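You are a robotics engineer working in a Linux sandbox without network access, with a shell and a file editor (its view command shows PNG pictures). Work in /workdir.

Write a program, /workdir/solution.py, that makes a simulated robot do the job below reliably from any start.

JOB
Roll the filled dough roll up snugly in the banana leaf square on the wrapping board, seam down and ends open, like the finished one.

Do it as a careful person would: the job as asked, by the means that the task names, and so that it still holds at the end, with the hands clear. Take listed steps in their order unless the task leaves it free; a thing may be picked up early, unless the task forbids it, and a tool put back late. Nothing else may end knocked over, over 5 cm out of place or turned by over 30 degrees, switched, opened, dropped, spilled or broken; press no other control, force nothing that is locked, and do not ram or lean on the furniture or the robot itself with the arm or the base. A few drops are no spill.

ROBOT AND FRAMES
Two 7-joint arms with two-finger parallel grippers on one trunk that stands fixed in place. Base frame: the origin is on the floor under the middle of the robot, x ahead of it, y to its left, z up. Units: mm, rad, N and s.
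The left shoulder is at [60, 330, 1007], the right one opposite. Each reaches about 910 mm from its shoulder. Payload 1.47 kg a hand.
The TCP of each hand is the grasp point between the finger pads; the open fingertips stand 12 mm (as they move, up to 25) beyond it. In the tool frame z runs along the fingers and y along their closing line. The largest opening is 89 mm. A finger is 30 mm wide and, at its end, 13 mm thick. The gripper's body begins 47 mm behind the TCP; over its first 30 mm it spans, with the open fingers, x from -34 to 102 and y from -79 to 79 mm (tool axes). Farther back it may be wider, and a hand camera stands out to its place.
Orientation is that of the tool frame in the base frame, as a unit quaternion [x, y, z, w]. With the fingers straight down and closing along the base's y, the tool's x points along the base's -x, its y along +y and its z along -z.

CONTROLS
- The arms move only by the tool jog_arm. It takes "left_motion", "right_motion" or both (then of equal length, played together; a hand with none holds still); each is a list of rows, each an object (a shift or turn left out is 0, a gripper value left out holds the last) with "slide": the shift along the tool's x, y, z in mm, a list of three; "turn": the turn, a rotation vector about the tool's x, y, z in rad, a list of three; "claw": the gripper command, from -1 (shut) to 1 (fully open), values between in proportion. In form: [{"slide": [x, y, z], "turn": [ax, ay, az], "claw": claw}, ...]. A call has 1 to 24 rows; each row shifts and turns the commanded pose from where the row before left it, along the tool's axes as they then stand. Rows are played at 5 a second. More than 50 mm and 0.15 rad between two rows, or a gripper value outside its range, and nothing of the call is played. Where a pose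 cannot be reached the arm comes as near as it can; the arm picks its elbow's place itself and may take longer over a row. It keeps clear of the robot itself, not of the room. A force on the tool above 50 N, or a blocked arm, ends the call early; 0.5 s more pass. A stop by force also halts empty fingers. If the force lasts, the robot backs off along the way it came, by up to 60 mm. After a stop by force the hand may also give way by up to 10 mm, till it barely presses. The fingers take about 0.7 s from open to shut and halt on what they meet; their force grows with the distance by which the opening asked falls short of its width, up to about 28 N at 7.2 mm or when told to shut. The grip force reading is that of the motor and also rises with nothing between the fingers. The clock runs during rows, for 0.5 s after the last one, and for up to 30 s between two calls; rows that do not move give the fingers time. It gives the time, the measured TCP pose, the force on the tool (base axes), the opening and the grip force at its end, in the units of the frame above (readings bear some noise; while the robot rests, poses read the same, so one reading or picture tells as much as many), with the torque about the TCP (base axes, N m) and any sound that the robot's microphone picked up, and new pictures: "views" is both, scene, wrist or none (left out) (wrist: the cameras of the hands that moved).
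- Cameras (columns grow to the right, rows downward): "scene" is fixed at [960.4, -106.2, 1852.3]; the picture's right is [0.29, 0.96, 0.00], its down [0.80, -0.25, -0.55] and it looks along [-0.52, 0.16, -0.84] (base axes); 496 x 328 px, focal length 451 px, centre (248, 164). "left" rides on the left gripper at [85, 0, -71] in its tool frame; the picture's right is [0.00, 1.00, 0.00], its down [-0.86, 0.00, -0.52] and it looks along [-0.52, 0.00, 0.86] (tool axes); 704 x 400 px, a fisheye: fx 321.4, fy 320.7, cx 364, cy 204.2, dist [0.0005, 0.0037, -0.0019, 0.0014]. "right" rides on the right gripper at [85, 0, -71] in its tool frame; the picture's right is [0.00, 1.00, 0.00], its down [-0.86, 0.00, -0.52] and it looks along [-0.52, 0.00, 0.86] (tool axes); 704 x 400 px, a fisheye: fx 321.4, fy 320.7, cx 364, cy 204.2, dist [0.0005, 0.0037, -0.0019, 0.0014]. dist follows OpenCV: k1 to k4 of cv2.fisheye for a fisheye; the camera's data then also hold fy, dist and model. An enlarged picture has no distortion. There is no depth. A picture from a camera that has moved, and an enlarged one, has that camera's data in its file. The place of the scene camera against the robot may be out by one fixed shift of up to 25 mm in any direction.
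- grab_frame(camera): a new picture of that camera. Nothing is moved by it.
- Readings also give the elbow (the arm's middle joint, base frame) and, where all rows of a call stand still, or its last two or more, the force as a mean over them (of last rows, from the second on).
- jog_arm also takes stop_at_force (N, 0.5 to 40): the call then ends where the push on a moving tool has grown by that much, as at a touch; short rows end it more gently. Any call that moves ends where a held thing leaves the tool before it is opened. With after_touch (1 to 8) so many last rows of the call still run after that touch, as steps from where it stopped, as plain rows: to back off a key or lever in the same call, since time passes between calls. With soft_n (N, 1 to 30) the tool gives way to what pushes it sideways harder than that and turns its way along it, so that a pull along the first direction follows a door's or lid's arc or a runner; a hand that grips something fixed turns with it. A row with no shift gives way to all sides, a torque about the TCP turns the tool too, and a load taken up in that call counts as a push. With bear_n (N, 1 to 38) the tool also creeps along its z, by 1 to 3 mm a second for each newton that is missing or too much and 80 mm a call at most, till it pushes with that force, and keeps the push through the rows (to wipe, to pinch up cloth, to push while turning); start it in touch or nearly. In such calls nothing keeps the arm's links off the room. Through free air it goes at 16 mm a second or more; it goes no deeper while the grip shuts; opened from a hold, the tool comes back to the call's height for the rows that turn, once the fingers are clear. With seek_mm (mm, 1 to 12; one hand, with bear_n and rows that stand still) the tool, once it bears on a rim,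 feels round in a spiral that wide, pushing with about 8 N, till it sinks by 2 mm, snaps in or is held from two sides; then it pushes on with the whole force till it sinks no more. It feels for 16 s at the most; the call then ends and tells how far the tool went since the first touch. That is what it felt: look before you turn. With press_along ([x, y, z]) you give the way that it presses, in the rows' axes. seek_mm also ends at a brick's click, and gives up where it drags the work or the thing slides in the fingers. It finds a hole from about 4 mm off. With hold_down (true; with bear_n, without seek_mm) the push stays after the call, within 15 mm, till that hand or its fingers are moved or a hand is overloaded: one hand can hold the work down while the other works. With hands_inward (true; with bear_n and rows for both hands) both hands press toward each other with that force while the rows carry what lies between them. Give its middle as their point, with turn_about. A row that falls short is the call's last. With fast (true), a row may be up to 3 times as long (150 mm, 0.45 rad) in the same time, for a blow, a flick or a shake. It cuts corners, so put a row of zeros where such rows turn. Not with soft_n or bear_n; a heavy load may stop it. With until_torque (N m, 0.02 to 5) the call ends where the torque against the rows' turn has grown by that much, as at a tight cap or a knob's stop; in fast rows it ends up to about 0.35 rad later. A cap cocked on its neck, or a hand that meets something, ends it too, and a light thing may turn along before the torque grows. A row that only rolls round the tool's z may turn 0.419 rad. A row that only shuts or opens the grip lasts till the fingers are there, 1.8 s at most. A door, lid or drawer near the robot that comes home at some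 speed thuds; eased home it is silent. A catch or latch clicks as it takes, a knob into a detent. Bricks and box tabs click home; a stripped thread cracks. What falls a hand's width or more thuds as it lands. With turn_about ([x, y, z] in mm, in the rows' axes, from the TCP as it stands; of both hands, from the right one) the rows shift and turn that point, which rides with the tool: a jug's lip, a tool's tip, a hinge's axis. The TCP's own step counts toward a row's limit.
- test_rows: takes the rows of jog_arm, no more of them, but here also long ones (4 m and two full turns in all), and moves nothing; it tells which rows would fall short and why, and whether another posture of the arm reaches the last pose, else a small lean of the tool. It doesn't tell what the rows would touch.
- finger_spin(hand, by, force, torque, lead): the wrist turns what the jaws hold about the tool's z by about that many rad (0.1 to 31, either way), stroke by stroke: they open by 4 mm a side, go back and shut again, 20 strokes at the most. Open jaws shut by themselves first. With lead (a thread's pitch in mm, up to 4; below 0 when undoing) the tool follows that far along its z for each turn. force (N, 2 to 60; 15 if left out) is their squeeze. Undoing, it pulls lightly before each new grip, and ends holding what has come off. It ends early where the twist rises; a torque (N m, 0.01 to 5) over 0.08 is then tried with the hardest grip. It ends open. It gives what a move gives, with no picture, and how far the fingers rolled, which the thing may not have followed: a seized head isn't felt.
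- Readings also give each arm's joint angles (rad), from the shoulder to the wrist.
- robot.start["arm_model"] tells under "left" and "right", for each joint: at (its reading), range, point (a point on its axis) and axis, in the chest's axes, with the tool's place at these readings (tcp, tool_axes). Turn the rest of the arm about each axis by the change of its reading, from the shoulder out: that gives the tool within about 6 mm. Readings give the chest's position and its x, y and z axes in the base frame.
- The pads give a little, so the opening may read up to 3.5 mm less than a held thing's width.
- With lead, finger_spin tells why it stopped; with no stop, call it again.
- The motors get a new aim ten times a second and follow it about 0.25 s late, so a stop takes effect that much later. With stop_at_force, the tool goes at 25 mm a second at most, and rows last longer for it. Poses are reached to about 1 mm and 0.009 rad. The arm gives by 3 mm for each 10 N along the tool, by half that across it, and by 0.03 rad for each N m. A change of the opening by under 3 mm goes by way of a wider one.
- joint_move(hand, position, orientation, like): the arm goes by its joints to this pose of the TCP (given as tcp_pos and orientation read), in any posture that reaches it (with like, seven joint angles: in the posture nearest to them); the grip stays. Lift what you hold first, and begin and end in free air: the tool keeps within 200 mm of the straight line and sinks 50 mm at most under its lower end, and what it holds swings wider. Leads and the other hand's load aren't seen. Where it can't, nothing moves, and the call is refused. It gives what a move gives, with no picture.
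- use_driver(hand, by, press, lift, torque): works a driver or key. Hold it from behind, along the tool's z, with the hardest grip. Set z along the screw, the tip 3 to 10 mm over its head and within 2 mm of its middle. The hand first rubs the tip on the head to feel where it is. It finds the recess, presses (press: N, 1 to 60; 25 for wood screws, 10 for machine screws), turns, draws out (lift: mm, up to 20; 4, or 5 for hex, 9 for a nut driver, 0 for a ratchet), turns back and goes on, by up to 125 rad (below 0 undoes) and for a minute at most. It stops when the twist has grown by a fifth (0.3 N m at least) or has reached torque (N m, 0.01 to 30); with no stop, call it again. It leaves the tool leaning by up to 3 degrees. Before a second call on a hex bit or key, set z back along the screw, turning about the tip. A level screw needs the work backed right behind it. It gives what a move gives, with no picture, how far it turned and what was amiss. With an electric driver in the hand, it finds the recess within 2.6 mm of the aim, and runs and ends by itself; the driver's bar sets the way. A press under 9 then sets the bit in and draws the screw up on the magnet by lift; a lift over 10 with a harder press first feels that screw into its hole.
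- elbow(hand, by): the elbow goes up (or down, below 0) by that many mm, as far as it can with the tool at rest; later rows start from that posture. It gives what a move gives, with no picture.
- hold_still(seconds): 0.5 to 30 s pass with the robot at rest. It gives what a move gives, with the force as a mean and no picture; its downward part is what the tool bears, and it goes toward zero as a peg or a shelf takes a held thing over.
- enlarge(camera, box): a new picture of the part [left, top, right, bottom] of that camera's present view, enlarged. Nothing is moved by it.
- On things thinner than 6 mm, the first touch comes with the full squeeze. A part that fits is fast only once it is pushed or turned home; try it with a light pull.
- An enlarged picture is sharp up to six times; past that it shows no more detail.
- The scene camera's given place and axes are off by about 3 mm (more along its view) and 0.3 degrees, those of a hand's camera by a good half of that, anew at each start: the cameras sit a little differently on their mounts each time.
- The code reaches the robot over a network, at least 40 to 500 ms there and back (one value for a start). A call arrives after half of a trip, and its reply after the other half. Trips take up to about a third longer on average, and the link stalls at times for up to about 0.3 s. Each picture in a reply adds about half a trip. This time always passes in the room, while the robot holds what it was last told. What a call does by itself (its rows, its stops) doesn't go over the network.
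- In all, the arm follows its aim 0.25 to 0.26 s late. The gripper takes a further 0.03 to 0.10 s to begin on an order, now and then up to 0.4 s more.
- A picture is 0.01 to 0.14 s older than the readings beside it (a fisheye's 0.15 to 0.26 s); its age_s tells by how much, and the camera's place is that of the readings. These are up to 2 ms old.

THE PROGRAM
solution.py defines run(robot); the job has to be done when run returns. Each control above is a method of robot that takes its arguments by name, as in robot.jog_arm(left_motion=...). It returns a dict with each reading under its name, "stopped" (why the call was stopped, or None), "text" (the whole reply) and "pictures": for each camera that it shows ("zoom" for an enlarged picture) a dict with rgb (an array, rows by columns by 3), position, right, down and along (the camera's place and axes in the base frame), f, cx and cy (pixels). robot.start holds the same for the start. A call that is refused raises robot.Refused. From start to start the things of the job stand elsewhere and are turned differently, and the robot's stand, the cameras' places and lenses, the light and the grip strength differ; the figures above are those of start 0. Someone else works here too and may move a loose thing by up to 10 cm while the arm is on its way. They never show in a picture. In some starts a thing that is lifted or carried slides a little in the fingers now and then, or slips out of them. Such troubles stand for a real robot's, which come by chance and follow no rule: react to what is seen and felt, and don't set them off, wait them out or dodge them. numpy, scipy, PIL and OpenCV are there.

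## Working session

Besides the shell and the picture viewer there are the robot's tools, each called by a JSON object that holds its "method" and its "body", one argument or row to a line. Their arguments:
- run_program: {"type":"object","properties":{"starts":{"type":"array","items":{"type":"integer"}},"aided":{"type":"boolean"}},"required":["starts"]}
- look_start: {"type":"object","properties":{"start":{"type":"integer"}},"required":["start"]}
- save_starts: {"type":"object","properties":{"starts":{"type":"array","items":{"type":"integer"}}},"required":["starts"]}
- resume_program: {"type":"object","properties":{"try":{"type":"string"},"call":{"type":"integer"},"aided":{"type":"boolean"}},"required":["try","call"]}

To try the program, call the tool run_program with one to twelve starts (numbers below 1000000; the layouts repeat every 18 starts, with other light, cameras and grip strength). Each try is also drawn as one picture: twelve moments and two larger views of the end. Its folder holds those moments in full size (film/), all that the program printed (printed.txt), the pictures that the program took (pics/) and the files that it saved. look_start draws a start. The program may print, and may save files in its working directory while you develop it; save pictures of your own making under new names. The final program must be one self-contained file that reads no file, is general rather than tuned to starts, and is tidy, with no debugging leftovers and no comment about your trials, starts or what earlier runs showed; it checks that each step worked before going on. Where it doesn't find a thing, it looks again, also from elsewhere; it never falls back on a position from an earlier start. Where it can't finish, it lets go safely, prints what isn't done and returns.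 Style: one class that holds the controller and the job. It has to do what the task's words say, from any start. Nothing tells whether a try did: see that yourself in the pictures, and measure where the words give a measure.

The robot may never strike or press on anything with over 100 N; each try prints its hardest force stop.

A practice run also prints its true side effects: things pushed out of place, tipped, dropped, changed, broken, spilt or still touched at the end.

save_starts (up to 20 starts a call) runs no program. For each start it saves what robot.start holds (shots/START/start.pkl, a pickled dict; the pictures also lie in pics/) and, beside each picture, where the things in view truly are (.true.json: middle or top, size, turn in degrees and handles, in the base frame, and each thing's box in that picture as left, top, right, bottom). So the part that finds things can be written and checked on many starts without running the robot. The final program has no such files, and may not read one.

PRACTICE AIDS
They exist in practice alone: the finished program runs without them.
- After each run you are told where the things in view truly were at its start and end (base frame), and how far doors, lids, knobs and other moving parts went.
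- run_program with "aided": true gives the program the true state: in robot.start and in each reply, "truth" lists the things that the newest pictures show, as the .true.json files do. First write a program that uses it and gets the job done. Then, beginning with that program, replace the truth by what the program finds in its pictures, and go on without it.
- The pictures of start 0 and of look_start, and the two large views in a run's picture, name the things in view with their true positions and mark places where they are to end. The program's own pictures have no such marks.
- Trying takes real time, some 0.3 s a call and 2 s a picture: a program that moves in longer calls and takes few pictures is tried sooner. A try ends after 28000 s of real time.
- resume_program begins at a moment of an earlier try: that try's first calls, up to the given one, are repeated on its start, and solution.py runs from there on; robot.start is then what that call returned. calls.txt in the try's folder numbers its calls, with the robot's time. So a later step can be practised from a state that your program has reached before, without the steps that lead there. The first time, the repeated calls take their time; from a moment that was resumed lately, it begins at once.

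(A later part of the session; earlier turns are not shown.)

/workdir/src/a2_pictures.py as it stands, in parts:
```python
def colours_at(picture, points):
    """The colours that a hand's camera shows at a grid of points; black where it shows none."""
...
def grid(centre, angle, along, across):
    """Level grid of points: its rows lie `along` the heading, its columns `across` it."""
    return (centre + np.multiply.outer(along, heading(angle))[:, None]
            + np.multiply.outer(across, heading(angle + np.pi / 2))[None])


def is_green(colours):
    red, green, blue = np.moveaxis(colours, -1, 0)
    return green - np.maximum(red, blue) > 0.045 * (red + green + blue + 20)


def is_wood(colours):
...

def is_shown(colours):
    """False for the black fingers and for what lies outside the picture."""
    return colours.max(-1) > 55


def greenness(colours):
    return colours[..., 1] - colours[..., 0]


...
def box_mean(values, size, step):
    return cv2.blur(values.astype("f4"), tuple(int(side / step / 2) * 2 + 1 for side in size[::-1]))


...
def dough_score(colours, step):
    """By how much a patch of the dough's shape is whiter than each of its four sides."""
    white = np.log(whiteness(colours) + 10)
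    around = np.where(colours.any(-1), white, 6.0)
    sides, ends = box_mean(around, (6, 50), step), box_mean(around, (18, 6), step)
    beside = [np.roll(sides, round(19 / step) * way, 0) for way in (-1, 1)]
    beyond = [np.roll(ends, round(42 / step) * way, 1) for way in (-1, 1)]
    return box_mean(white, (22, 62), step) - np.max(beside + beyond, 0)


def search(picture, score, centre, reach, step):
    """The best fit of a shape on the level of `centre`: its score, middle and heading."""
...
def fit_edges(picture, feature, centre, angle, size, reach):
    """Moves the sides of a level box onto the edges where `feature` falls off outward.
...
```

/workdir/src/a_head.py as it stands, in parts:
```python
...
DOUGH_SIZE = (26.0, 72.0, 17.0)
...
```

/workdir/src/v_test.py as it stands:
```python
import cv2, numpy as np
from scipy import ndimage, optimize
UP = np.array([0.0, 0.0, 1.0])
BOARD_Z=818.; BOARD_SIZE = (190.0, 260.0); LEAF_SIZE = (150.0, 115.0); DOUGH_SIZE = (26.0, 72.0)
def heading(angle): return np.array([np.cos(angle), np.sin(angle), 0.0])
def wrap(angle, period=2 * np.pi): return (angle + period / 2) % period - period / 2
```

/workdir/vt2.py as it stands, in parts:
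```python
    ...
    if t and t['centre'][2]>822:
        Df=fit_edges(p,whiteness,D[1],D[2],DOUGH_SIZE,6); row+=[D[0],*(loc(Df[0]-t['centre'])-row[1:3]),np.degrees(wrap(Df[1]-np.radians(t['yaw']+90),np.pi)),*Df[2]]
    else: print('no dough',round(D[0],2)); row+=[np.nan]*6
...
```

View /workdir/m.png

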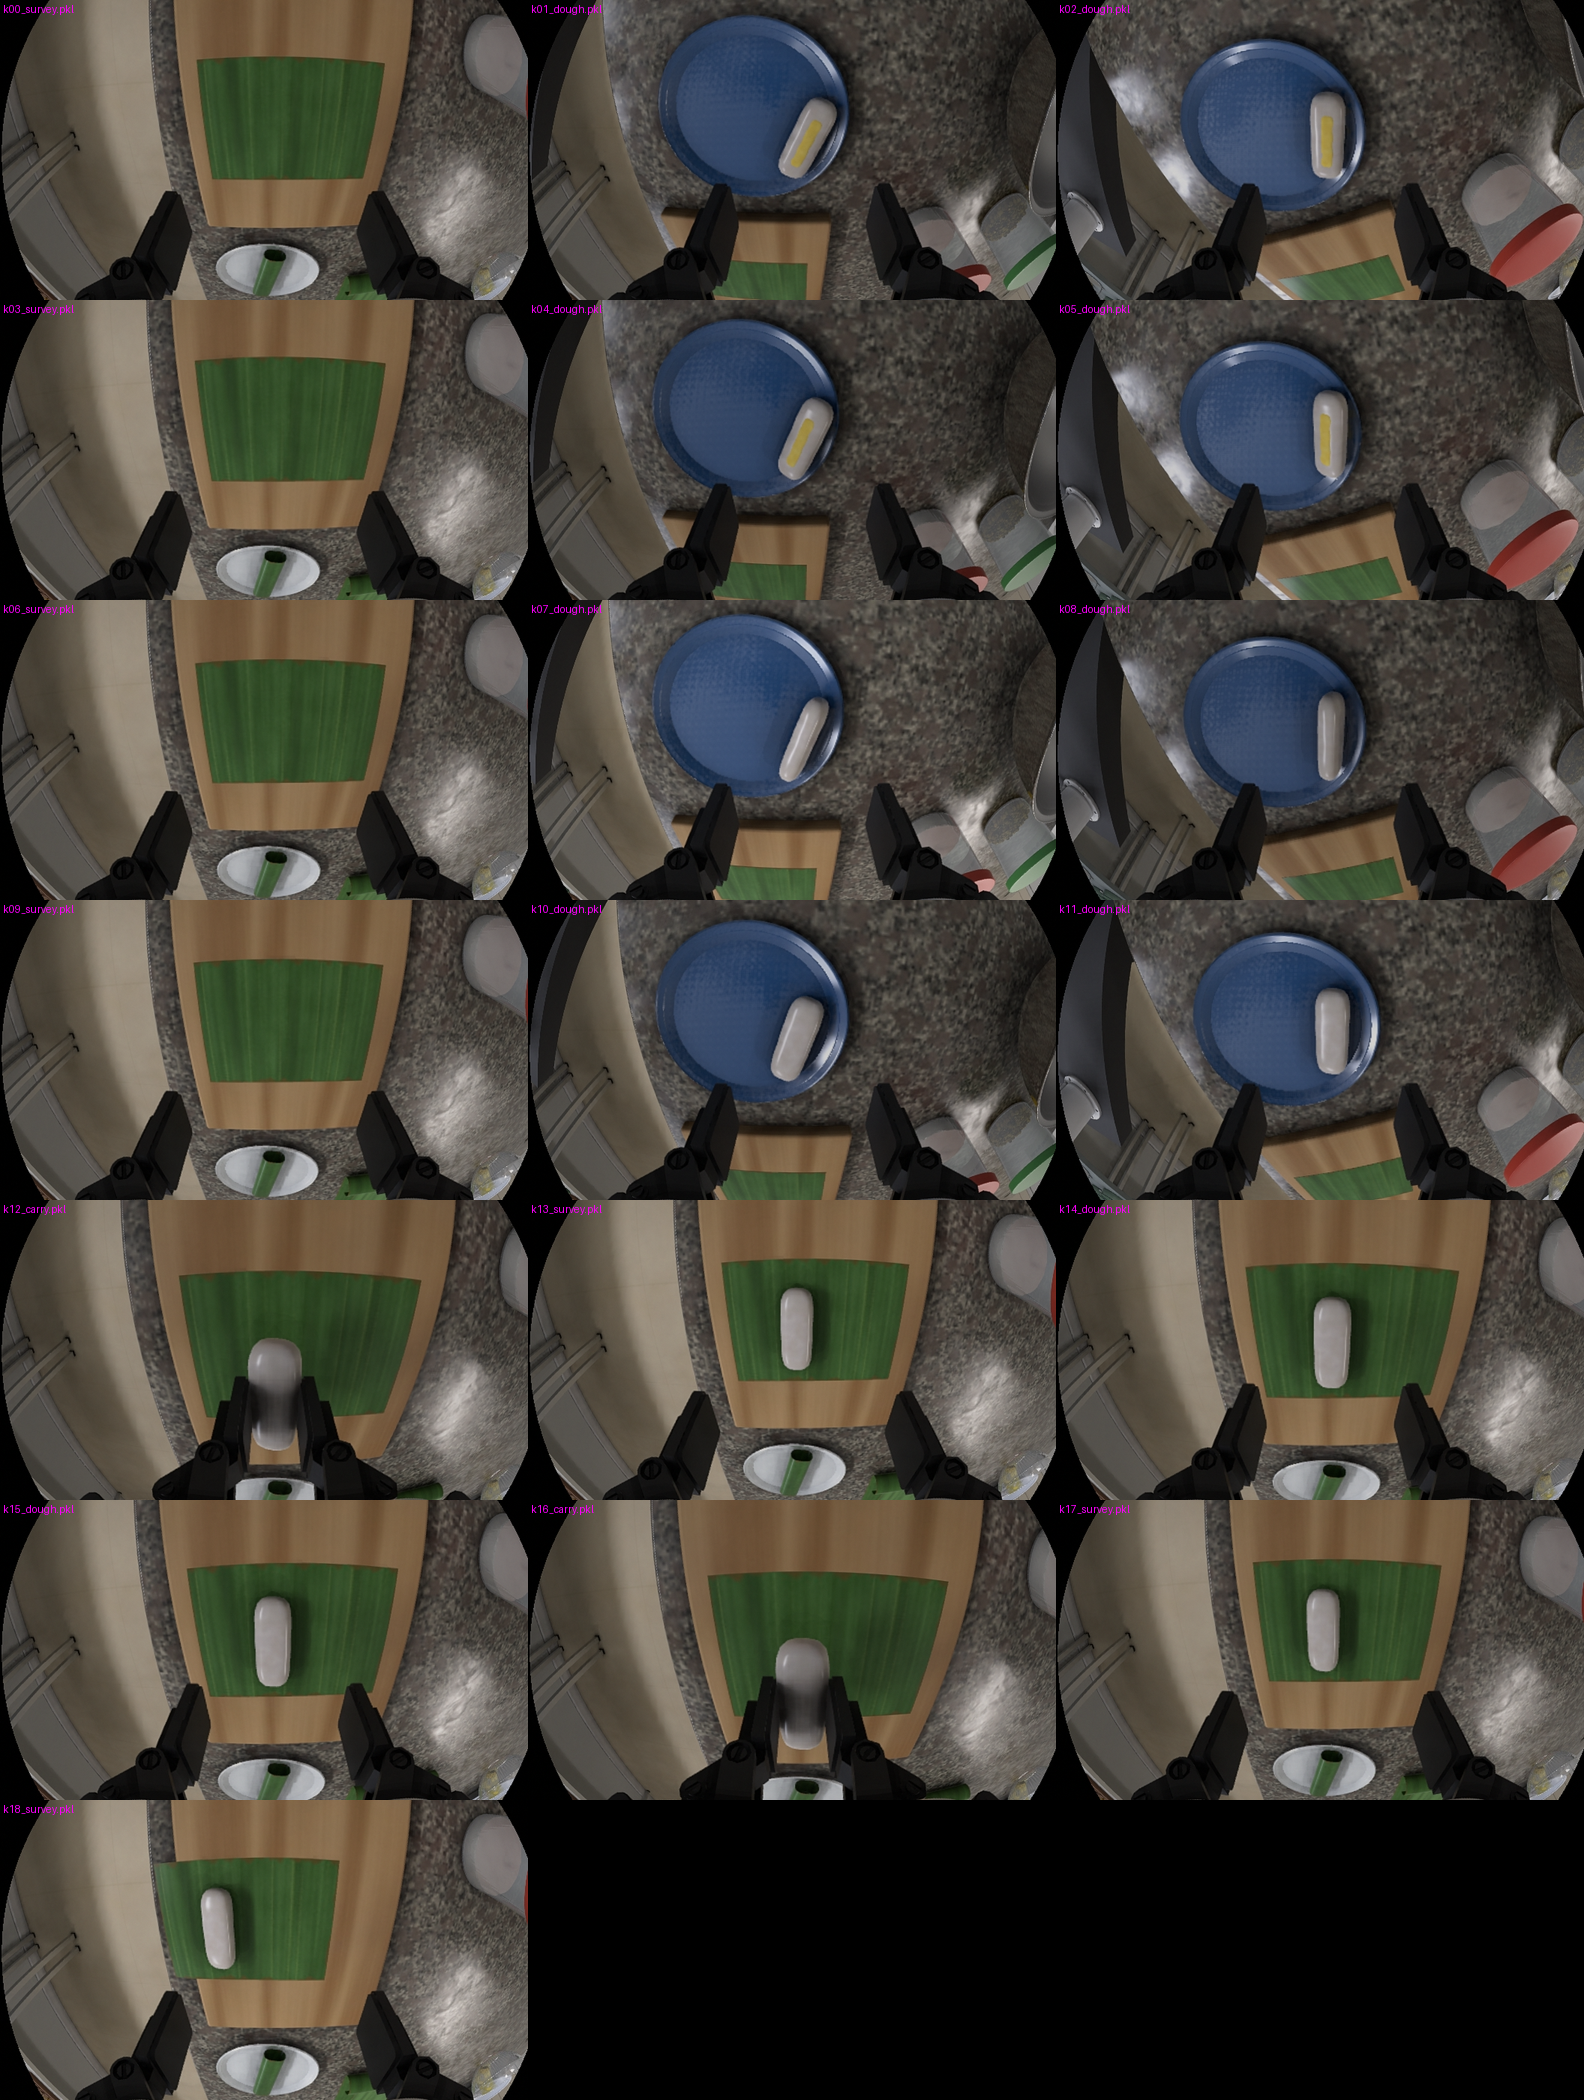

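```bash
cd /workdir; sed -n 1,40p runs/053_start7/calls.txt | cut -c1-260; grep -h "hold?\|not in the hand" runs/05[0-3]*/printed.txt | head -40; python3 - <<'E'
import pickle,glob,numpy as np
for f in sorted(glob.glob('runs/05[23]*/k*_dough.pkl'))[1::2]:
    T=pickle.load(open(f,'rb'))['truth']; d=T['filled dough roll']; s=[v for k,v in T.items() if 'saucer' in k]
    print(f[5:],d['centre'],d['tilt'],[(round(np.linalg.norm(np.subtract(x['centre'],d['centre'])[:2])),x['size']) for x in s][:2])
E
```

```text
1 2.9 s jog_arm
2 5.0 s joint_move
3 6.6 s jog_arm
4 6.7 s grab_frame
5 8.9 s jog_arm
6 9.0 s grab_frame
7 10.8 s jog_arm
8 10.9 s grab_frame
9 12.3 s jog_arm
10 13.3 s jog_arm
11 14.8 s jog_arm
12 16.8 s jog_arm
13 18.2 s jog_arm
14 19.5 s jog_arm
15 21.7 s jog_arm
16 21.7 s grab_frame
17 24.2 s jog_arm
18 24.2 s grab_frame
19 25.8 s jog_arm
20 25.9 s grab_frame
21 27.3 s jog_arm
22 28.3 s jog_arm
23 29.9 s jog_arm
24 31.4 s jog_arm
25 32.8 s jog_arm
26 35.1 s jog_arm
27 35.2 s grab_frame
28 37.6 s jog_arm
29 37.6 s grab_frame
30 39.3 s jog_arm
31 39.3 s grab_frame
32 40.7 s jog_arm
33 41.7 s jog_arm
34 43.2 s jog_arm
35 44.8 s jog_arm
36 46.2 s jog_arm
37 48.5 s jog_arm
38 48.6 s grab_frame
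39 51.0 s jog_arm
40 51.1 s grab_frame
   hold? False 22 22.0 1.3 None t 16.9
The dough is not in the hand; looking for it again.
   hold? True 22 24.8 9.8 stopped in row 4 (right hand): the held thing left the tool; the commanded pose is now the measured one t 100.7
   hold? False 22 21.3 0.1 stopped in row 7 (right hand): the held thing left the tool; the commanded pose is now the measured one t 26.3
The dough is not in the hand; looking for it again.
   hold? False 22 22.3 0.1 stopped in row 3 (right hand): the held thing left the tool; the commanded pose is now the measured one t 208.6
   hold? False 22 21.5 0.0 None t 23.2
The dough is not in the hand; looking for it again.
   hold? False 22 22.2 0.0 stopped in row 4 (right hand): the held thing left the tool; the commanded pose is now the measured one t 22.3
The dough is not in the hand; looking for it again.
   hold? False 22 21.5 0.1 stopped in row 11 (right hand): the held thing left the tool; the commanded pose is now the measured one t 21.2
The dough is not in the hand; looking for it again.
   hold? False 22 22.0 0.2 stopped in row 5 (right hand): the held thing left the tool; the commanded pose is now the measured one t 19.5
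The dough is not in the hand; looking for it again.
   hold? False 22 21.9 0.1 stopped in row 13 (right hand): the held thing left the tool; the commanded pose is now the measured one t 20.8
The dough is not in the hand; looking for it again.
   hold? False 22 21.6 0.2 None t 18.2
The dough is not in the hand; looking for it again.
   hold? False 22 22.4 0.6 None t 31.4
The dough is not in the hand; looking for it again.
   hold? False 22 21.5 0.9 None t 44.8
The dough is not in the hand; looking for it again.
052_start1/k02_dough.pkl [462.0, 147.0, 813.0] 5 [(39, [156.0, 156.0, 15.0])]
052_start1/k05_dough.pkl [474.0, 163.0, 813.0] 7 [(22, [156.0, 156.0, 15.0])]
052_start10/k02_dough.pkl [384.0, 150.0, 813.0] 3 [(26, [156.0, 156.0, 15.0])]
052_start12/k02_dough.pkl [419.0, 151.0, 813.0] 3 [(32, [156.0, 156.0, 15.0])]
052_start17/k02_dough.pkl [369.0, 200.0, 813.0] 3 [(0, [156.0, 156.0, 15.0])]
052_start17/k06_dough.pkl [514.0, -48.0, 827.0] 6 [(250, [156.0, 156.0, 15.0]), (286, [156.0, 156.0, 15.0])]
052_start3/k02_dough.pkl [514.0, 119.0, 813.0] 3 [(27, [156.0, 156.0, 15.0])]
052_start6/k02_dough.pkl [356.0, 176.0, 808.0] 3 [(129, [156.0, 156.0, 15.0])]
052_start7/k02_dough.pkl [498.0, 108.0, 813.0] 3 [(48, [156.0, 156.0, 15.0])]
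052_start7/k05_dough.pkl [573.0, -46.0, 827.0] 1 [(179, [156.0, 156.0, 15.0]), (307, [156.0, 156.0, 15.0])]
052_start8/k02_dough.pkl [481.0, 163.0, 813.0] 3 [(45, [156.0, 156.0, 15.0])]
052_start8/k06_dough.pkl [420.0, -140.0, 827.0] 5 [(255, [156.0, 156.0, 15.0]), (264, [156.0, 156.0, 15.0])]
053_start1/k02_dough.pkl [462.0, 147.0, 813.0] 5 [(39, [156.0, 156.0, 15.0])]
053_start10/k02_dough.pkl [384.0, 150.0, 813.0] 3 [(26, [156.0, 156.0, 15.0])]
053_start10/k05_dough.pkl [386.0, 149.0, 813.0] 3 [(23, [156.0, 156.0, 15.0])]
053_start12/k02_dough.pkl [419.0, 151.0, 813.0] 3 [(32, [156.0, 156.0, 15.0])]
053_start17/k02_dough.pkl [369.0, 200.0, 813.0] 3 [(0, [156.0, 156.0, 15.0])]
053_start17/k05_dough.pkl [505.0, -24.0, 827.0] 4 [(262, [156.0, 156.0, 15.0]), (272, [156.0, 156.0, 15.0])]
053_start3/k02_dough.pkl [514.0, 119.0, 813.0] 3 [(27, [156.0, 156.0, 15.0])]
053_start6/k02_dough.pkl [356.0, 176.0, 808.0] 3 [(129, [156.0, 156.0, 15.0])]
053_start7/k02_dough.pkl [498.0, 108.0, 813.0] 3 [(48, [156.0, 156.0, 15.0])]
053_start7/k05_dough.pkl [494.0, 111.0, 815.0] 27 [(53, [156.0, 156.0, 15.0])]
053_start7/k08_dough.pkl [480.0, 106.0, 817.0] 112 [(51, [156.0, 156.0, 15.0])]
053_start7/k11_dough.pkl [464.0, 97.0, 813.0] 166 [(40, [156.0, 156.0, 15.0])]
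053_start7/k15_dough.pkl [604.0, -104.0, 826.0] 175 [(244, [156.0, 156.0, 15.0]), (252, [156.0, 156.0, 15.0])]
053_start8/k02_dough.pkl [481.0, 163.0, 813.0] 3 [(45, [156.0, 156.0, 15.0])]
053_start8/k06_dough.pkl [423.0, -141.0, 827.0] 2 [(254, [156.0, 156.0, 15.0]), (265, [156.0, 156.0, 15.0])]
```

```bash
cd /workdir; cat > vt4.py <<'E'
import glob,pickle,json,time,sys
exec(open('src/v_test.py').read()+open('src/a2_pictures.py').read())
np.set_printoptions(linewidth=200,precision=1,suppress=True)
def is_blue(colours): return colours[...,2]>1.3*colours[...,0]
for r in sorted(glob.glob('runs/05[23]*')):
    s=r[5:]
    def load(t):
        f=sorted(glob.glob(r+'/k*_%s.pkl'%t)); return pickle.load(open(f[-1],'rb')) if f else None
    d=load('turned'); e=heading(d['yaw']); yaw=d['yaw']; O=d['origin']; g=(d['tcp'][0]-O)@e
    d=load('opened'); F=fit_edges(d['pic'],whiteness,O+g*e+9*UP,yaw,DOUGH_SIZE,9); c=(F[0]-O)@e; t=d['truth']['filled dough roll']
    s+=' opened du %.1f a %.1f(%.1f) %s'%((F[0]-t['centre'])@e,np.degrees(F[1]-yaw),np.degrees(wrap(np.radians(t['yaw']+90)-yaw,np.pi)),F[2])
    d=load('kept'); F=fit_edges(d['pic'],greenness,O+5*e,yaw,(50,113),10); C=np.array(d['truth']['banana leaf square']['corners']); u=np.sort((C-O)@e)[:2].mean()
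    m=(F[0]-O)@e-F[2][0]/2-1.2; tu=(d['truth']['filled dough roll']['centre']-O)@e
    s+=' | kept edge %.1f err %.1f a %.1f A %.1f (%.1f)'%(m,m-u,np.degrees(F[1]-yaw),150-c+m,150-tu+u)
    for t in('set','later'):
        d=load(t)
        if not d: continue
        U=np.arange(-30,170.); G=ndimage.binary_opening(is_green(colours_at(d['pic'],grid(O+12*UP,yaw,U,np.arange(-45,46.)))),np.ones((3,3)))
        near=U[G.argmax(0)]; far=U[::-1][G[::-1].argmax(0)]
        s+=' | %s w %d..%d du %.1f'%(t,(far-near).min(),(far-near).max(),np.median(far+near)/2-(d['truth']['filled dough roll']['centre']-O)@e)
    print(s)
for f in sorted(glob.glob('runs/05[23]*/k*_dough.pkl')):
    d=pickle.load(open(f,'rb')); p=d['pic']; t=d['truth']['filled dough roll']; c=np.array([*d['tcp'][0][:2],813.])
    D=search(p,dough_score,c,150,2); c=D[1].copy(); c[2]=t['centre'][2]; D2=search(p,dough_score,c,20,1); F=fit_edges(p,whiteness,D2[1],D2[2],DOUGH_SIZE,6)
    B=is_blue(colours_at(p,grid(F[0]-5*UP,F[1],np.array([-45,-36,-19,19,36,45.]),np.arange(-15,16.)))).mean(1)
    a=F[1]; print(f[5:],'%.2f'%D[0],t['centre'][2],np.array([(F[0]-t['centre'])@heading(a),(F[0]-t['centre'])@heading(a+np.pi/2)]),np.degrees(wrap(a-np.radians(t['yaw']+90),np.pi)).round(1),F[2],B)
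E
python3 vt4.py
```

```text
052_start1 opened du -3.7 a 0.8(1.0) [22.2 76.8] | kept edge -23.5 err -1.1 a -0.3 A 49.5 (46.9)
052_start10 opened du -3.6 a -0.3(0.0) [18.  75.6] | kept edge -17.4 err 2.5 a -1.7 A 53.6 (47.7)
052_start12 opened du 0.2 a 1.2(1.0) [23.1 75.2] | kept edge -20.6 err 2.5 a -0.9 A 54.0 (51.6)
052_start17 opened du -4.0 a -0.2(0.0) [18.2 75.4] | kept edge -16.4 err 1.1 a -1.6 A 58.2 (53.8)
052_start3 opened du -2.6 a -0.1(0.0) [22.4 76.8] | kept edge -17.8 err -0.8 a -3.9 A 55.3 (53.6)
052_start6 opened du -3.7 a 1.1(1.0) [18.  75.2] | kept edge -16.3 err 2.0 a -1.7 A 58.7 (53.1)
052_start7 opened du -1.8 a 0.1(0.0) [22.5 75. ] | kept edge -17.9 err 0.5 a -0.8 A 55.2 (53.0)
052_start8 opened du -1.2 a 0.6(1.0) [22.2 74.9] | kept edge -23.0 err 2.1 a 0.1 A 56.8 (53.5)
053_start1 opened du -4.1 a 1.2(2.0) [21.9 77. ] | kept edge -17.2 err -1.9 a -2.6 A 61.7 (59.4) | set w 31..36 du -0.8 | later w 32..36 du -0.8
053_start10 opened du -1.9 a 1.0(1.0) [22.1 75.5] | kept edge -19.0 err 1.7 a -0.4 A 55.8 (52.2) | set w 26..32 du 0.4 | later w 26..32 du 0.4
053_start12 opened du -2.6 a -0.3(0.0) [18.6 74.8] | kept edge -19.6 err 1.6 a -2.9 A 57.7 (53.5) | set w 23..31 du 0.6 | later w 27..33 du 2.3
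053_start17 opened du -3.5 a 1.0(1.0) [18.2 75. ] | kept edge -17.6 err 1.2 a 0.5 A 57.9 (53.1) | set w 50..74 du -23.4 | later w 61..75 du -23.1
053_start3 opened du -2.9 a 1.1(2.0) [22.6 77.3] | kept edge -19.4 err -0.4 a -3.1 A 56.1 (54.2) | set w 27..34 du -3.4 | later w 28..34 du -3.2
053_start6 opened du -1.2 a -0.7(0.0) [22.1 74.1] | kept edge -16.7 err 1.5 a 3.4 A 60.0 (57.3) | set w 25..29 du -1.6 | later w 27..30 du -1.1
053_start7 opened du -2.0 a 0.9(1.0) [22.2 75.9] | kept edge -21.0 err 0.7 a -2.7 A 55.8 (54.4) | set w 27..34 du -0.5 | later w 27..34 du 0.0
053_start8 opened du -0.9 a 1.4(1.0) [22.3 73.3] | kept edge -21.9 err 1.7 a -0.2 A 55.0 (56.4) | set w 26..47 du 3.5 | later w 31..50 du 2.5
052_start1/k01_dough.pkl 0.95 813.0 [0.4 2.6] -0.1 [28.4 71.8] [1.  1.  1.  1.  1.  0.4]
052_start1/k02_dough.pkl 0.99 813.0 [ 3.1 -0.6] -0.5 [25.5 73.9] [1.  1.  1.  1.  1.  0.3]
052_start1/k04_dough.pkl 0.91 813.0 [-0.5  2.7] 0.1 [27.6 71.6] [1. 1. 1. 1. 1. 1.]
052_start1/k05_dough.pkl 0.94 813.0 [ 2.4 -0.4] -0.3 [25.6 73.8] [1. 1. 1. 1. 1. 1.]
052_start10/k01_dough.pkl 1.04 813.0 [ 0.4 -0.6] -0.5 [25.8 73. ] [0.9 0.8 1.  1.  1.  1. ]
052_start10/k02_dough.pkl 0.97 813.0 [-0.5 -0.4] -0.6 [25.4 72.5] [1.  0.8 1.  1.  1.  1. ]
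052_start12/k01_dough.pkl 0.78 813.0 [-0.1 -1. ] 0.7 [24.8 72.2] [1. 1. 1. 1. 1. 1.]
052_start12/k02_dough.pkl 0.69 813.0 [  43.5 -100.2] 2.8 [30.6 76.3] [0.6 0.5 0.2 0.  0.  0. ]
052_start17/k01_dough.pkl 1.02 813.0 [-0.  -2.4] 0.1 [25.4 72.5] [1. 1. 1. 1. 1. 1.]
052_start17/k02_dough.pkl 1.01 813.0 [-0.  -2.6] 0.1 [25.5 71.5] [1. 1. 1. 1. 1. 1.]
052_start17/k05_dough.pkl 1.11 827.0 [-0.5 -1.9] -0.1 [25.3 71.9] [0. 0. 0. 0. 0. 0.]
052_start17/k06_dough.pkl 1.14 827.0 [-0.7 -1.5] -0.0 [25.3 72. ] [0. 0. 0. 0. 0. 0.]
052_start3/k01_dough.pkl 1.08 813.0 [ 1.4 -1.3] -0.4 [26.4 72.6] [1. 1. 1. 1. 1. 1.]
052_start3/k02_dough.pkl 0.86 813.0 [ 0.8 -2.6] -0.5 [25.6 72. ] [1.  1.  1.  1.  1.  0.3]
052_start6/k01_dough.pkl 0.66 808.0 [-0.5 -0.5] -0.1 [26.7 70.8] [0. 0. 0. 0. 0. 0.]
052_start6/k02_dough.pkl 0.71 808.0 [-0.5  0.3] -0.4 [24.9 72.2] [0. 0. 0. 0. 0. 0.]
052_start7/k01_dough.pkl 0.86 813.0 [ 1.  -1.2] 0.5 [26.  72.8] [1.  1.  1.  0.4 0.  0. ]
052_start7/k02_dough.pkl 0.80 813.0 [ 0.8 -0.9] -0.0 [25.4 73.8] [1. 1. 1. 1. 0. 0.]
052_start7/k04_dough.pkl 1.00 827.0 [ 0.8 -1.2] -0.0 [25.3 72.1] [0. 0. 0. 0. 0. 0.]
052_start7/k05_dough.pkl 1.00 827.0 [ 0.7 -1.6] -0.2 [25.2 72.1] [0. 0. 0. 0. 0. 0.]
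052_start8/k01_dough.pkl 0.99 813.0 [ 1.6 -0.7] -0.9 [24.2 71.3] [0. 0. 1. 1. 1. 1.]
052_start8/k02_dough.pkl 0.69 813.0 [-0.3 -0.7] -0.3 [24.9 72.8] [0. 0. 1. 1. 1. 1.]
052_start8/k05_dough.pkl 0.93 827.0 [-0.  -0.9] -0.5 [25.1 72.5] [0. 0. 0. 0. 0. 0.]
052_start8/k06_dough.pkl 0.90 827.0 [-0.2 -0.7] -0.4 [25.  72.8] [0. 0. 0. 0. 0. 0.]
053_start1/k01_dough.pkl 0.92 813.0 [0.2 2.7] -0.1 [28.4 71.8] [1.  1.  1.  1.  1.  0.4]
053_start1/k02_dough.pkl 0.99 813.0 [ 3.2 -0.6] -0.5 [25.5 73.8] [1.  1.  1.  1.  1.  0.3]
053_start10/k01_dough.pkl 1.04 813.0 [ 0.1 -1.3] -0.4 [25.6 72. ] [0.9 0.9 1.  1.  1.  1. ]
053_start10/k02_dough.pkl 0.97 813.0 [-0.6 -1. ] -0.6 [25.4 71.3] [1.  0.8 1.  1.  1.  1. ]
053_start10/k04_dough.pkl 1.03 813.0 [-0.7  0.2] -0.1 [25.7 72.2] [0.6 1.  1.  1.  1.  1. ]
053_start10/k05_dough.pkl 0.97 813.0 [-0.4  0.2] -0.2 [25.4 72.7] [0.7 1.  1.  1.  1.  1. ]
053_start12/k01_dough.pkl 0.80 813.0 [-1.3 -0.9] 0.4 [28.1 71.9] [1. 1. 1. 1. 1. 1.]
053_start12/k02_dough.pkl 0.68 813.0 [ 47.7 -98.2] 0.5 [30.2 76.1] [0.6 0.5 0.3 0.  0.  0. ]
053_start17/k01_dough.pkl 1.02 813.0 [-0.3 -2.7] 0.0 [25.5 72.4] [1. 1. 1. 1. 1. 1.]
053_start17/k02_dough.pkl 1.02 813.0 [-0.3 -2.2] 0.0 [25.5 72.9] [1. 1. 1. 1. 1. 1.]
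053_start17/k04_dough.pkl 1.05 827.0 [ 0.1 -2.7] -1.2 [25.2 71.3] [0. 0. 0. 0. 0. 0.]
053_start17/k05_dough.pkl 1.04 827.0 [-0.  -2.6] -1.1 [25.2 71.2] [0. 0. 0. 0. 0. 0.]
053_start3/k01_dough.pkl 1.04 813.0 [ 1.3 -1.2] -0.5 [26.3 73.4] [1. 1. 1. 1. 1. 1.]
053_start3/k02_dough.pkl 0.87 813.0 [ 0.8 -2.1] -0.5 [25.6 72.4] [1.  1.  1.  1.  1.  0.3]
053_start6/k01_dough.pkl 0.68 808.0 [-0.2 -0.1] -0.4 [26.7 71. ] [0. 0. 0. 0. 0. 0.]
053_start6/k02_dough.pkl 0.71 808.0 [-0.4  0.3] -0.6 [24.9 72.1] [0. 0. 0. 0. 0. 0.]
053_start7/k01_dough.pkl 0.92 813.0 [ 0.8 -1. ] 0.3 [25.9 72.5] [1.  1.  1.  0.6 0.  0. ]
053_start7/k02_dough.pkl 0.75 813.0 [ 0.8 -1.1] -0.1 [25.5 73.8] [1. 1. 1. 1. 0. 0.]
053_start7/k04_dough.pkl 0.85 815.0 [ 0.8 -0.6] -0.1 [25.6 73. ] [1.  1.  1.  0.5 0.  0. ]
053_start7/k05_dough.pkl 0.75 815.0 [ 1.  -4.3] 1.1 [25.3 75.2] [1. 1. 1. 1. 0. 0.]
053_start7/k07_dough.pkl 0.64 817.0 [ 0.9 -3.3] -0.8 [18.3 72.8] [1.  1.  1.  0.5 0.  0. ]
053_start7/k08_dough.pkl 0.63 817.0 [-2.7 -5.4] 9.0 [18.6 75.1] [1. 1. 1. 1. 0. 0.]
053_start7/k10_dough.pkl 1.03 813.0 [ 1.  -1.1] 0.1 [25.9 73.7] [1.  1.  1.  1.  0.2 0. ]
053_start7/k11_dough.pkl 0.97 813.0 [ 0.6 -0.5] -0.0 [25.6 73.4] [1.  1.  1.  1.  0.4 0. ]
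053_start7/k14_dough.pkl 1.12 826.0 [ 0.5 -2. ] 0.1 [25.4 73. ] [0. 0. 0. 0. 0. 0.]
053_start7/k15_dough.pkl 1.08 826.0 [ 0.5 -1.7] 0.2 [25.5 73.6] [0. 0. 0. 0. 0. 0.]
053_start8/k01_dough.pkl 0.99 813.0 [ 1.5 -0.8] -1.1 [24.2 71.4] [0. 0. 1. 1. 1. 1.]
053_start8/k02_dough.pkl 0.69 813.0 [-0.4 -0.6] -0.3 [24.9 72.8] [0. 0. 1. 1. 1. 1.]
053_start8/k05_dough.pkl 1.11 827.0 [-0.1 -0.5] -0.4 [25.  71.6] [0. 0. 0. 0. 0. 0.]
053_start8/k06_dough.pkl 1.17 827.0 [-0.  -0.6] -0.6 [25.  71.5] [0. 0. 0. 0. 0. 0.]
```

```bash
cd /workdir; python3 - <<'E'
import pickle
from PIL import Image
fs=['052_start12/k02_dough','052_start8/k02_dough','052_start6/k02_dough','052_start17/k12_opened','053_start3/k08_opened','053_start7/k21_opened']
import glob
N=Image.new('RGB',(1584,600))
for n,f in enumerate(fs):
    r,t=f.split('/'); g=sorted(glob.glob('runs/%s/k*_%s.pkl'%(r,t.split('_')[1]))); g=[x for x in g if t in x] or g
    N.paste(Image.fromarray(pickle.load(open(g[-1],'rb'))['pic']['rgb']).resize((528,300),Image.LANCZOS),(n%3*528,n//3*300))
N.save('m.png')
E
```

```text
(no output)
```

View /workdir/m.png

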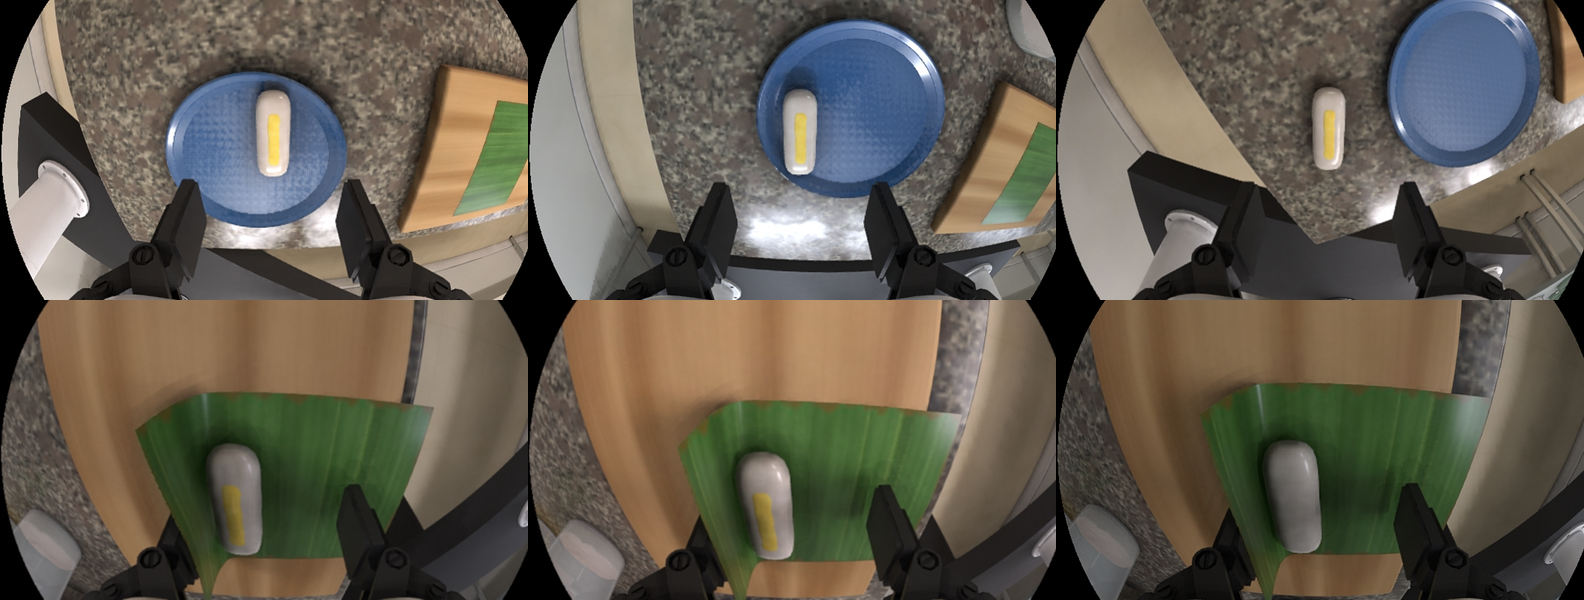

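```bash
cd /workdir; python3 - <<'E'
s=open('src/a2_pictures.py').read()
s=s.replace('''def is_shown(colours):''','''def is_blue(colours):
    return colours[..., 2] > 1.3 * colours[..., 0]


def is_yellow(colours):
    red, green, blue = np.moveaxis(colours, -1, 0)
    return (green > 1.5 * blue) & (green > 0.82 * red) & (green < red)


def is_shown(colours):''')
s=s.replace('''    red, green, blue = np.moveaxis(colours, -1, 0)
    yellow = (green > 1.5 * blue) & (green > 0.82 * red) & (green < red)
    return np.where(yellow, green, colours.min(-1))
''','''    return np.where(is_yellow(colours), colours[..., 1], colours.min(-1))


def bareness(colours):
    """High for the dough and low for the leaf, in the light as in a shadow."""
    return -300 * greenness(colours) / (colours.sum(-1) + 20)
''')
s=s.replace('''    """By how much a patch of the dough's shape is whiter than each of its four sides."""''','''    """By how much a patch of the dough's shape is whiter than each of its four sides.

    The filling counts too, since a lamp's glare on the counter may have the same shape.
    """''')
s=s.replace('''    return box_mean(white, (22, 62), step) - np.max(beside + beyond, 0)
''','''    contrast = box_mean(white, (22, 62), step) - np.max(beside + beyond, 0)
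    return contrast * (1 + box_mean(is_yellow(colours), (10, 44), step))
''')
open('src/a2_pictures.py','w').write(s)
t=open('vt4.py').read().replace("fit_edges(d['pic'],whiteness,O+g*e","fit_edges(d['pic'],bareness,O+g*e")
open('vt4.py','w').write(t)
E
python3 vt4.py | cut -c1-130 | awk 'NR<=16 || /start12|start6|start7|start8/'; python3 vt1.py; sed -i 's/fit_edges(p,whiteness,D\[1\]/fit_edges(p,bareness,D[1]/' vt2.py; python3 vt2.py | sort | uniq -c | tail -40
```

```text
052_start1 opened du -2.2 a 0.5(1.0) [25.8 76.8] | kept edge -23.5 err -1.1 a -0.3 A 48.0 (46.9)
052_start10 opened du -0.1 a -0.5(0.0) [25.7 75.7] | kept edge -17.4 err 2.5 a -1.7 A 50.0 (47.7)
052_start12 opened du 1.4 a 1.0(1.0) [26.  75.4] | kept edge -20.6 err 2.5 a -0.9 A 52.8 (51.6)
052_start17 opened du -1.0 a -0.3(0.0) [24.9 73.9] | kept edge -16.4 err 1.1 a -1.6 A 55.2 (53.8)
052_start3 opened du -1.5 a 0.3(0.0) [25.3 75.7] | kept edge -17.8 err -0.8 a -3.9 A 54.2 (53.6)
052_start6 opened du -0.4 a 0.5(1.0) [25.1 73. ] | kept edge -16.3 err 2.0 a -1.7 A 55.4 (53.1)
052_start7 opened du -0.7 a 0.4(0.0) [25.3 75.2] | kept edge -17.9 err 0.5 a -0.8 A 54.1 (53.0)
052_start8 opened du -0.1 a 1.0(1.0) [24.9 73.2] | kept edge -23.0 err 2.1 a 0.1 A 55.7 (53.5)
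053_start1 opened du -2.4 a 1.4(2.0) [25.8 75.8] | kept edge -17.2 err -1.9 a -2.6 A 59.9 (59.4) | set w 31..36 du -0.8 | later w 
053_start10 opened du -0.5 a 1.2(1.0) [25.6 75.6] | kept edge -19.0 err 1.7 a -0.4 A 54.4 (52.2) | set w 26..32 du 0.4 | later w 2
053_start12 opened du 0.5 a -0.3(0.0) [25.3 74.4] | kept edge -19.6 err 1.6 a -2.9 A 54.6 (53.5) | set w 23..31 du 0.6 | later w 2
053_start17 opened du -0.4 a 0.9(1.0) [25.2 73. ] | kept edge -17.6 err 1.2 a 0.5 A 54.7 (53.1) | set w 50..74 du -23.4 | later w 
053_start3 opened du -1.6 a 1.2(2.0) [25.9 76.2] | kept edge -19.4 err -0.4 a -3.1 A 54.8 (54.2) | set w 27..34 du -3.4 | later w 
053_start6 opened du -0.1 a -0.9(0.0) [25.1 74.7] | kept edge -16.7 err 1.5 a 3.4 A 58.9 (57.3) | set w 25..29 du -1.6 | later w 2
053_start7 opened du -0.6 a 1.0(1.0) [25.7 74.7] | kept edge -21.0 err 0.7 a -2.7 A 54.4 (54.4) | set w 27..34 du -0.5 | later w 2
053_start8 opened du 0.4 a 1.0(1.0) [25.4 74.1] | kept edge -21.9 err 1.7 a -0.2 A 53.7 (56.4) | set w 26..47 du 3.5 | later w 31.
052_start12/k01_dough.pkl 1.36 813.0 [-0.1 -1.1] 0.6 [24.8 72.1] [1. 1. 1. 1. 1. 1.]
052_start12/k02_dough.pkl 0.69 813.0 [  43.5 -100.2] 2.8 [30.6 76.3] [0.6 0.5 0.2 0.  0.  0. ]
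052_start6/k01_dough.pkl 1.08 808.0 [-0.5 -0.5] -0.1 [26.7 70.8] [0. 0. 0. 0. 0. 0.]
052_start6/k02_dough.pkl 1.19 808.0 [-0.5  0.2] -0.4 [25.  72.2] [0. 0. 0. 0. 0. 0.]
052_start7/k01_dough.pkl 1.28 813.0 [ 1.  -1.7] 0.2 [26.  71.9] [1.  1.  1.  0.5 0.  0. ]
052_start7/k02_dough.pkl 1.40 813.0 [ 0.7 -0.8] 0.1 [25.4 73.8] [1. 1. 1. 1. 0. 0.]
052_start7/k04_dough.pkl 1.73 827.0 [ 0.8 -1.2] -0.1 [25.3 72.2] [0. 0. 0. 0. 0. 0.]
052_start7/k05_dough.pkl 1.78 827.0 [ 0.7 -1.6] -0.2 [25.2 72.2] [0. 0. 0. 0. 0. 0.]
052_start8/k01_dough.pkl 1.61 813.0 [ 1.6 -0.7] -1.0 [24.2 71.3] [0. 0. 1. 1. 1. 1.]
052_start8/k02_dough.pkl 1.17 813.0 [-0.4 -0.6] -0.3 [24.8 72.8] [0. 0. 1. 1. 1. 1.]
052_start8/k05_dough.pkl 1.67 827.0 [-0.  -0.9] -0.4 [25.1 72.5] [0. 0. 0. 0. 0. 0.]
052_start8/k06_dough.pkl 1.60 827.0 [-0.2 -0.7] -0.4 [25.1 72.7] [0. 0. 0. 0. 0. 0.]
053_start12/k01_dough.pkl 1.32 813.0 [-1.3 -0.9] 0.4 [28.1 71.9] [1. 1. 1. 1. 1. 1.]
053_start12/k02_dough.pkl 0.68 813.0 [ 47.7 -98.2] 0.5 [30.2 76.1] [0.6 0.5 0.3 0.  0.  0. ]
053_start6/k01_dough.pkl 1.13 808.0 [-0.2 -0.1] -0.6 [26.8 71. ] [0. 0. 0. 0. 0. 0.]
053_start6/k02_dough.pkl 1.19 808.0 [-0.4  0.3] -0.5 [24.9 72.2] [0. 0. 0. 0. 0. 0.]
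053_start7/k01_dough.pkl 1.29 813.0 [ 0.7 -1.4] 0.4 [25.9 71.8] [1.  1.  1.  0.7 0.  0. ]
053_start7/k02_dough.pkl 1.28 813.0 [ 0.9 -1. ] -0.2 [25.5 73.9] [1. 1. 1. 1. 0. 0.]
053_start7/k04_dough.pkl 1.39 815.0 [ 0.8 -0.6] -0.2 [25.6 73. ] [1.  1.  1.  0.5 0.  0. ]
053_start7/k05_dough.pkl 1.04 815.0 [ 0.4 -3.8] 5.2 [24.9 75.3] [1.  1.  1.  0.9 0.  0. ]
053_start7/k07_dough.pkl 0.64 817.0 [ 0.9 -3.3] -0.8 [18.3 72.8] [1.  1.  1.  0.5 0.  0. ]
053_start7/k08_dough.pkl 0.63 817.0 [-2.7 -5.4] 9.0 [18.6 75.1] [1. 1. 1. 1. 0. 0.]
053_start7/k10_dough.pkl 1.03 813.0 [ 1.  -1.1] 0.1 [25.9 73.7] [1.  1.  1.  1.  0.2 0. ]
053_start7/k11_dough.pkl 0.97 813.0 [ 0.6 -0.5] -0.0 [25.6 73.4] [1.  1.  1.  1.  0.4 0. ]
053_start7/k14_dough.pkl 1.12 826.0 [ 0.5 -2. ] 0.1 [25.4 73. ] [0. 0. 0. 0. 0. 0.]
053_start7/k15_dough.pkl 1.08 826.0 [ 0.5 -1.7] 0.2 [25.5 73.6] [0. 0. 0. 0. 0. 0.]
053_start8/k01_dough.pkl 1.61 813.0 [ 1.5 -0.8] -1.1 [24.2 71.4] [0. 0. 1. 1. 1. 1.]
053_start8/k02_dough.pkl 1.17 813.0 [-0.4 -0.5] -0.2 [24.9 72.8] [0. 0. 1. 1. 1. 1.]
053_start8/k05_dough.pkl 1.97 827.0 [-0.1 -0.5] -0.4 [25.  71.6] [0. 0. 0. 0. 0. 0.]
053_start8/k06_dough.pkl 2.11 827.0 [-0.  -0.6] -0.5 [25.  71.5] [0. 0. 0. 0. 0. 0.]
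0 L 0.76 [-4.6 -1.2] B 0.44 [-9.4 -6. ] D 1.26 [1.5 0.6] 2nd 0.38 [1012.  221.  813.]
1 L 0.56 [-3.8 -0.4] B 0.39 [-14.  -6.] D 1.31 [2.2 5.6] 2nd 0.52 [997. 189. 813.]
2 L 0.81 [-3.1 -1.4] B 0.44 [-13.6  -6.2] D 0.75 [-4.7  3. ] 2nd 0.26 [ 570. -189.  813.]
3 L 0.77 [ 1.1 -1.2] B 0.38 [-9.3 -6.1] D 1.10 [-0.3  4. ] 2nd 0.43 [ 805. -167.  813.]
4 L 0.85 [ 1.7 -3.1] B 0.45 [-8.8 -8.9] D 0.80 [-1.  -6.3] 2nd 0.44 [ 803. -170.  813.]
5 L 0.86 [-0.   0.6] B 0.41 None D 1.03 [ 0.5 -4. ] 2nd 0.48 [ 802. -239.  813.]
6 L 0.85 [-1.6 -2.4] B 0.41 [-9.3 -4.4] D 0.97 [-0.8 -3.2] 2nd 0.55 [ 765. -205.  813.]
7 L 0.89 [-0.3  1.1] B 0.46 [-4.8 -3.9] D 1.12 [2.  0.6] 2nd 0.49 [ 768. -204.  813.]
8 L 0.89 [-3.9 -2.1] B 0.49 [-2.9 -1.4] D 1.10 [-0.3 -0.6] 2nd 0.39 [743. 245. 813.]
9 L 0.83 [-2.8  0.9] B 0.42 [-7.6 -3.9] D 1.01 [0.5 2.9] 2nd 0.50 [ 771. -274.  813.]
10 L 0.89 [-0.1 -1.4] B 0.50 [-3.1 -1.4] D 1.45 [-0.   1.7] 2nd 0.36 [ 437. -330.  813.]
11 L 0.87 [-2.6 -0.7] B 0.40 [-10.3  -2.7] D 1.53 [-1.3  0.4] 2nd 0.51 [ 762. -203.  813.]
12 L 0.83 [-3.2 -1.1] B 0.37 [-7.8 -7.1] D 1.44 [-2.8 -0.9] 2nd 0.46 [ 731. -171.  813.]
13 L 0.87 [-2.7 -0.1] B 0.42 [-10.3  -1.6] D 1.25 [-1.  1.] 2nd 0.49 [ 762. -274.  813.]
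14 L 0.72 [-8.3 -2. ] B 0.33 None D 1.10 [-5.5 -8.1] 2nd 0.42 [ 796. -169.  813.]
15 L 0.74 [-0.1 -5. ] B 0.33 [-7.7 -7.5] D 1.30 [-0.1 -4.4] 2nd 0.53 [ 765. -278.  813.]
16 L 0.88 [-0.   2.8] B 0.30 [-7.7  0.8] D 1.31 [-1.7  4.8] 2nd 0.46 [ 728. -167.  813.]
17 L 0.87 [1.  0.1] B 0.50 [-1.  -1.9] D 1.18 [1.7 0.1] 2nd 0.43 [ 697. -134.  813.]
      1 51
      1 B-L u 0.45675925601903583 -0.5666460991811189
      1 Ba mean -0.05 sd 0.25 min -0.81 max 0.34
      1 Bl mean 185.61 sd 0.75 min 184.27 max 186.53
      1 Bs mean 0.47 sd 0.03 min 0.41 max 0.54
      1 Bu mean -0.32 sd 1.23 min -1.90 max 2.20
      1 Bv mean 4.14 sd 1.08 min 1.73 max 6.06
      1 Bw mean 260.00 sd 0.00 min 260.00 max 260.00
      1 Da mean -0.32 sd 0.32 min -1.03 max 0.41
      1 Dl mean 73.21 sd 1.05 min 67.69 max 73.93
      1 Ds mean 1.81 sd 0.20 min 1.14 max 2.01
      1 Du mean 0.03 sd 0.67 min -0.81 max 2.80
      1 Dv mean -1.00 sd 0.64 min -4.22 max -0.27
      1 Dw mean 26.78 sd 0.64 min 24.43 max 28.51
      1 La mean -0.14 sd 0.16 min -0.77 max 0.15
      1 Ll mean 147.54 sd 0.90 min 145.71 max 148.70
      1 Ls mean 0.73 sd 0.11 min 0.56 max 0.88
      1 Lu mean 0.25 sd 1.22 min -2.07 max 2.88
      1 Lv mean 0.70 sd 0.99 min -1.17 max 2.89
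      1 Lw mean 112.98 sd 0.58 min 112.02 max 113.87
      1 no dough 0.14
      1 no dough 0.16
      5 no dough 0.17
      3 no dough 0.19
      1 no dough 0.2
      1 no dough 0.21
      1 no dough 0.43
      1 no dough 0.44
      1 no dough 0.45
      1 no dough 0.47
```

```bash
cd /workdir; cat > vt5.py <<'E'
import glob,pickle,json,time,sys
exec(open('src/v_test.py').read()+open('src/a2_pictures.py').read())
np.set_printoptions(linewidth=200,precision=2,suppress=True)
d=pickle.load(open('runs/052_start12/k02_dough.pkl','rb')); p=d['pic']; t=d['truth']['filled dough roll']; c=np.array(t['centre']); a=np.radians(t['yaw']+90)
print(colours_at(p,grid(c,a,np.arange(-24,25.,4),[0.]))[:,0].astype(int).tolist())
print(colours_at(p,grid(c,a,[0.],np.arange(-48,49.,8)))[0].astype(int).tolist())
print(search(p,dough_score,c,20,2))
for f in sorted(glob.glob('runs/05[0-3]*/k*_survey.pkl')):
    d=pickle.load(open(f,'rb')); p=d['pic']; T=d['truth']; t=T.get('filled dough roll')
    if not t or t['centre'][2]<822: continue
    c=np.array(t['centre']); a=wrap(np.radians(t['yaw']+90)-d['yaw'],np.pi)+d['yaw']; e=heading(a)
    F=fit_edges(p,bareness,c+e,a,DOUGH_SIZE,6); W=fit_edges(p,whiteness,c+e,a,DOUGH_SIZE,6)
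    if abs((F[0]-W[0])@e)>0.7: print(f,(F[0]-c)@e,(W[0]-c)@e,F[2],W[2])
E
python3 vt5.py
```

```text
[[103, 118, 147], [102, 114, 138], [95, 103, 122], [168, 158, 152], [211, 195, 185], [228, 203, 153], [253, 221, 107], [248, 219, 131], [231, 212, 199], [171, 162, 162], [87, 100, 125], [83, 98, 127], [82, 98, 129]]
[[140, 155, 186], [134, 148, 177], [248, 234, 224], [247, 228, 190], [253, 220, 103], [254, 223, 112], [253, 221, 107], [250, 220, 107], [250, 217, 103], [221, 202, 189], [198, 180, 165], [67, 62, 61], [74, 94, 130]]
(np.float32(0.65807676), array([421.83, 153.83, 813.  ]), np.float64(-0.7853981633974483))
runs/052_start8/k04_survey.pkl 0.7900299524270444 -0.037024439643515816 [24.32 73.36] [25.08 71.68]
```

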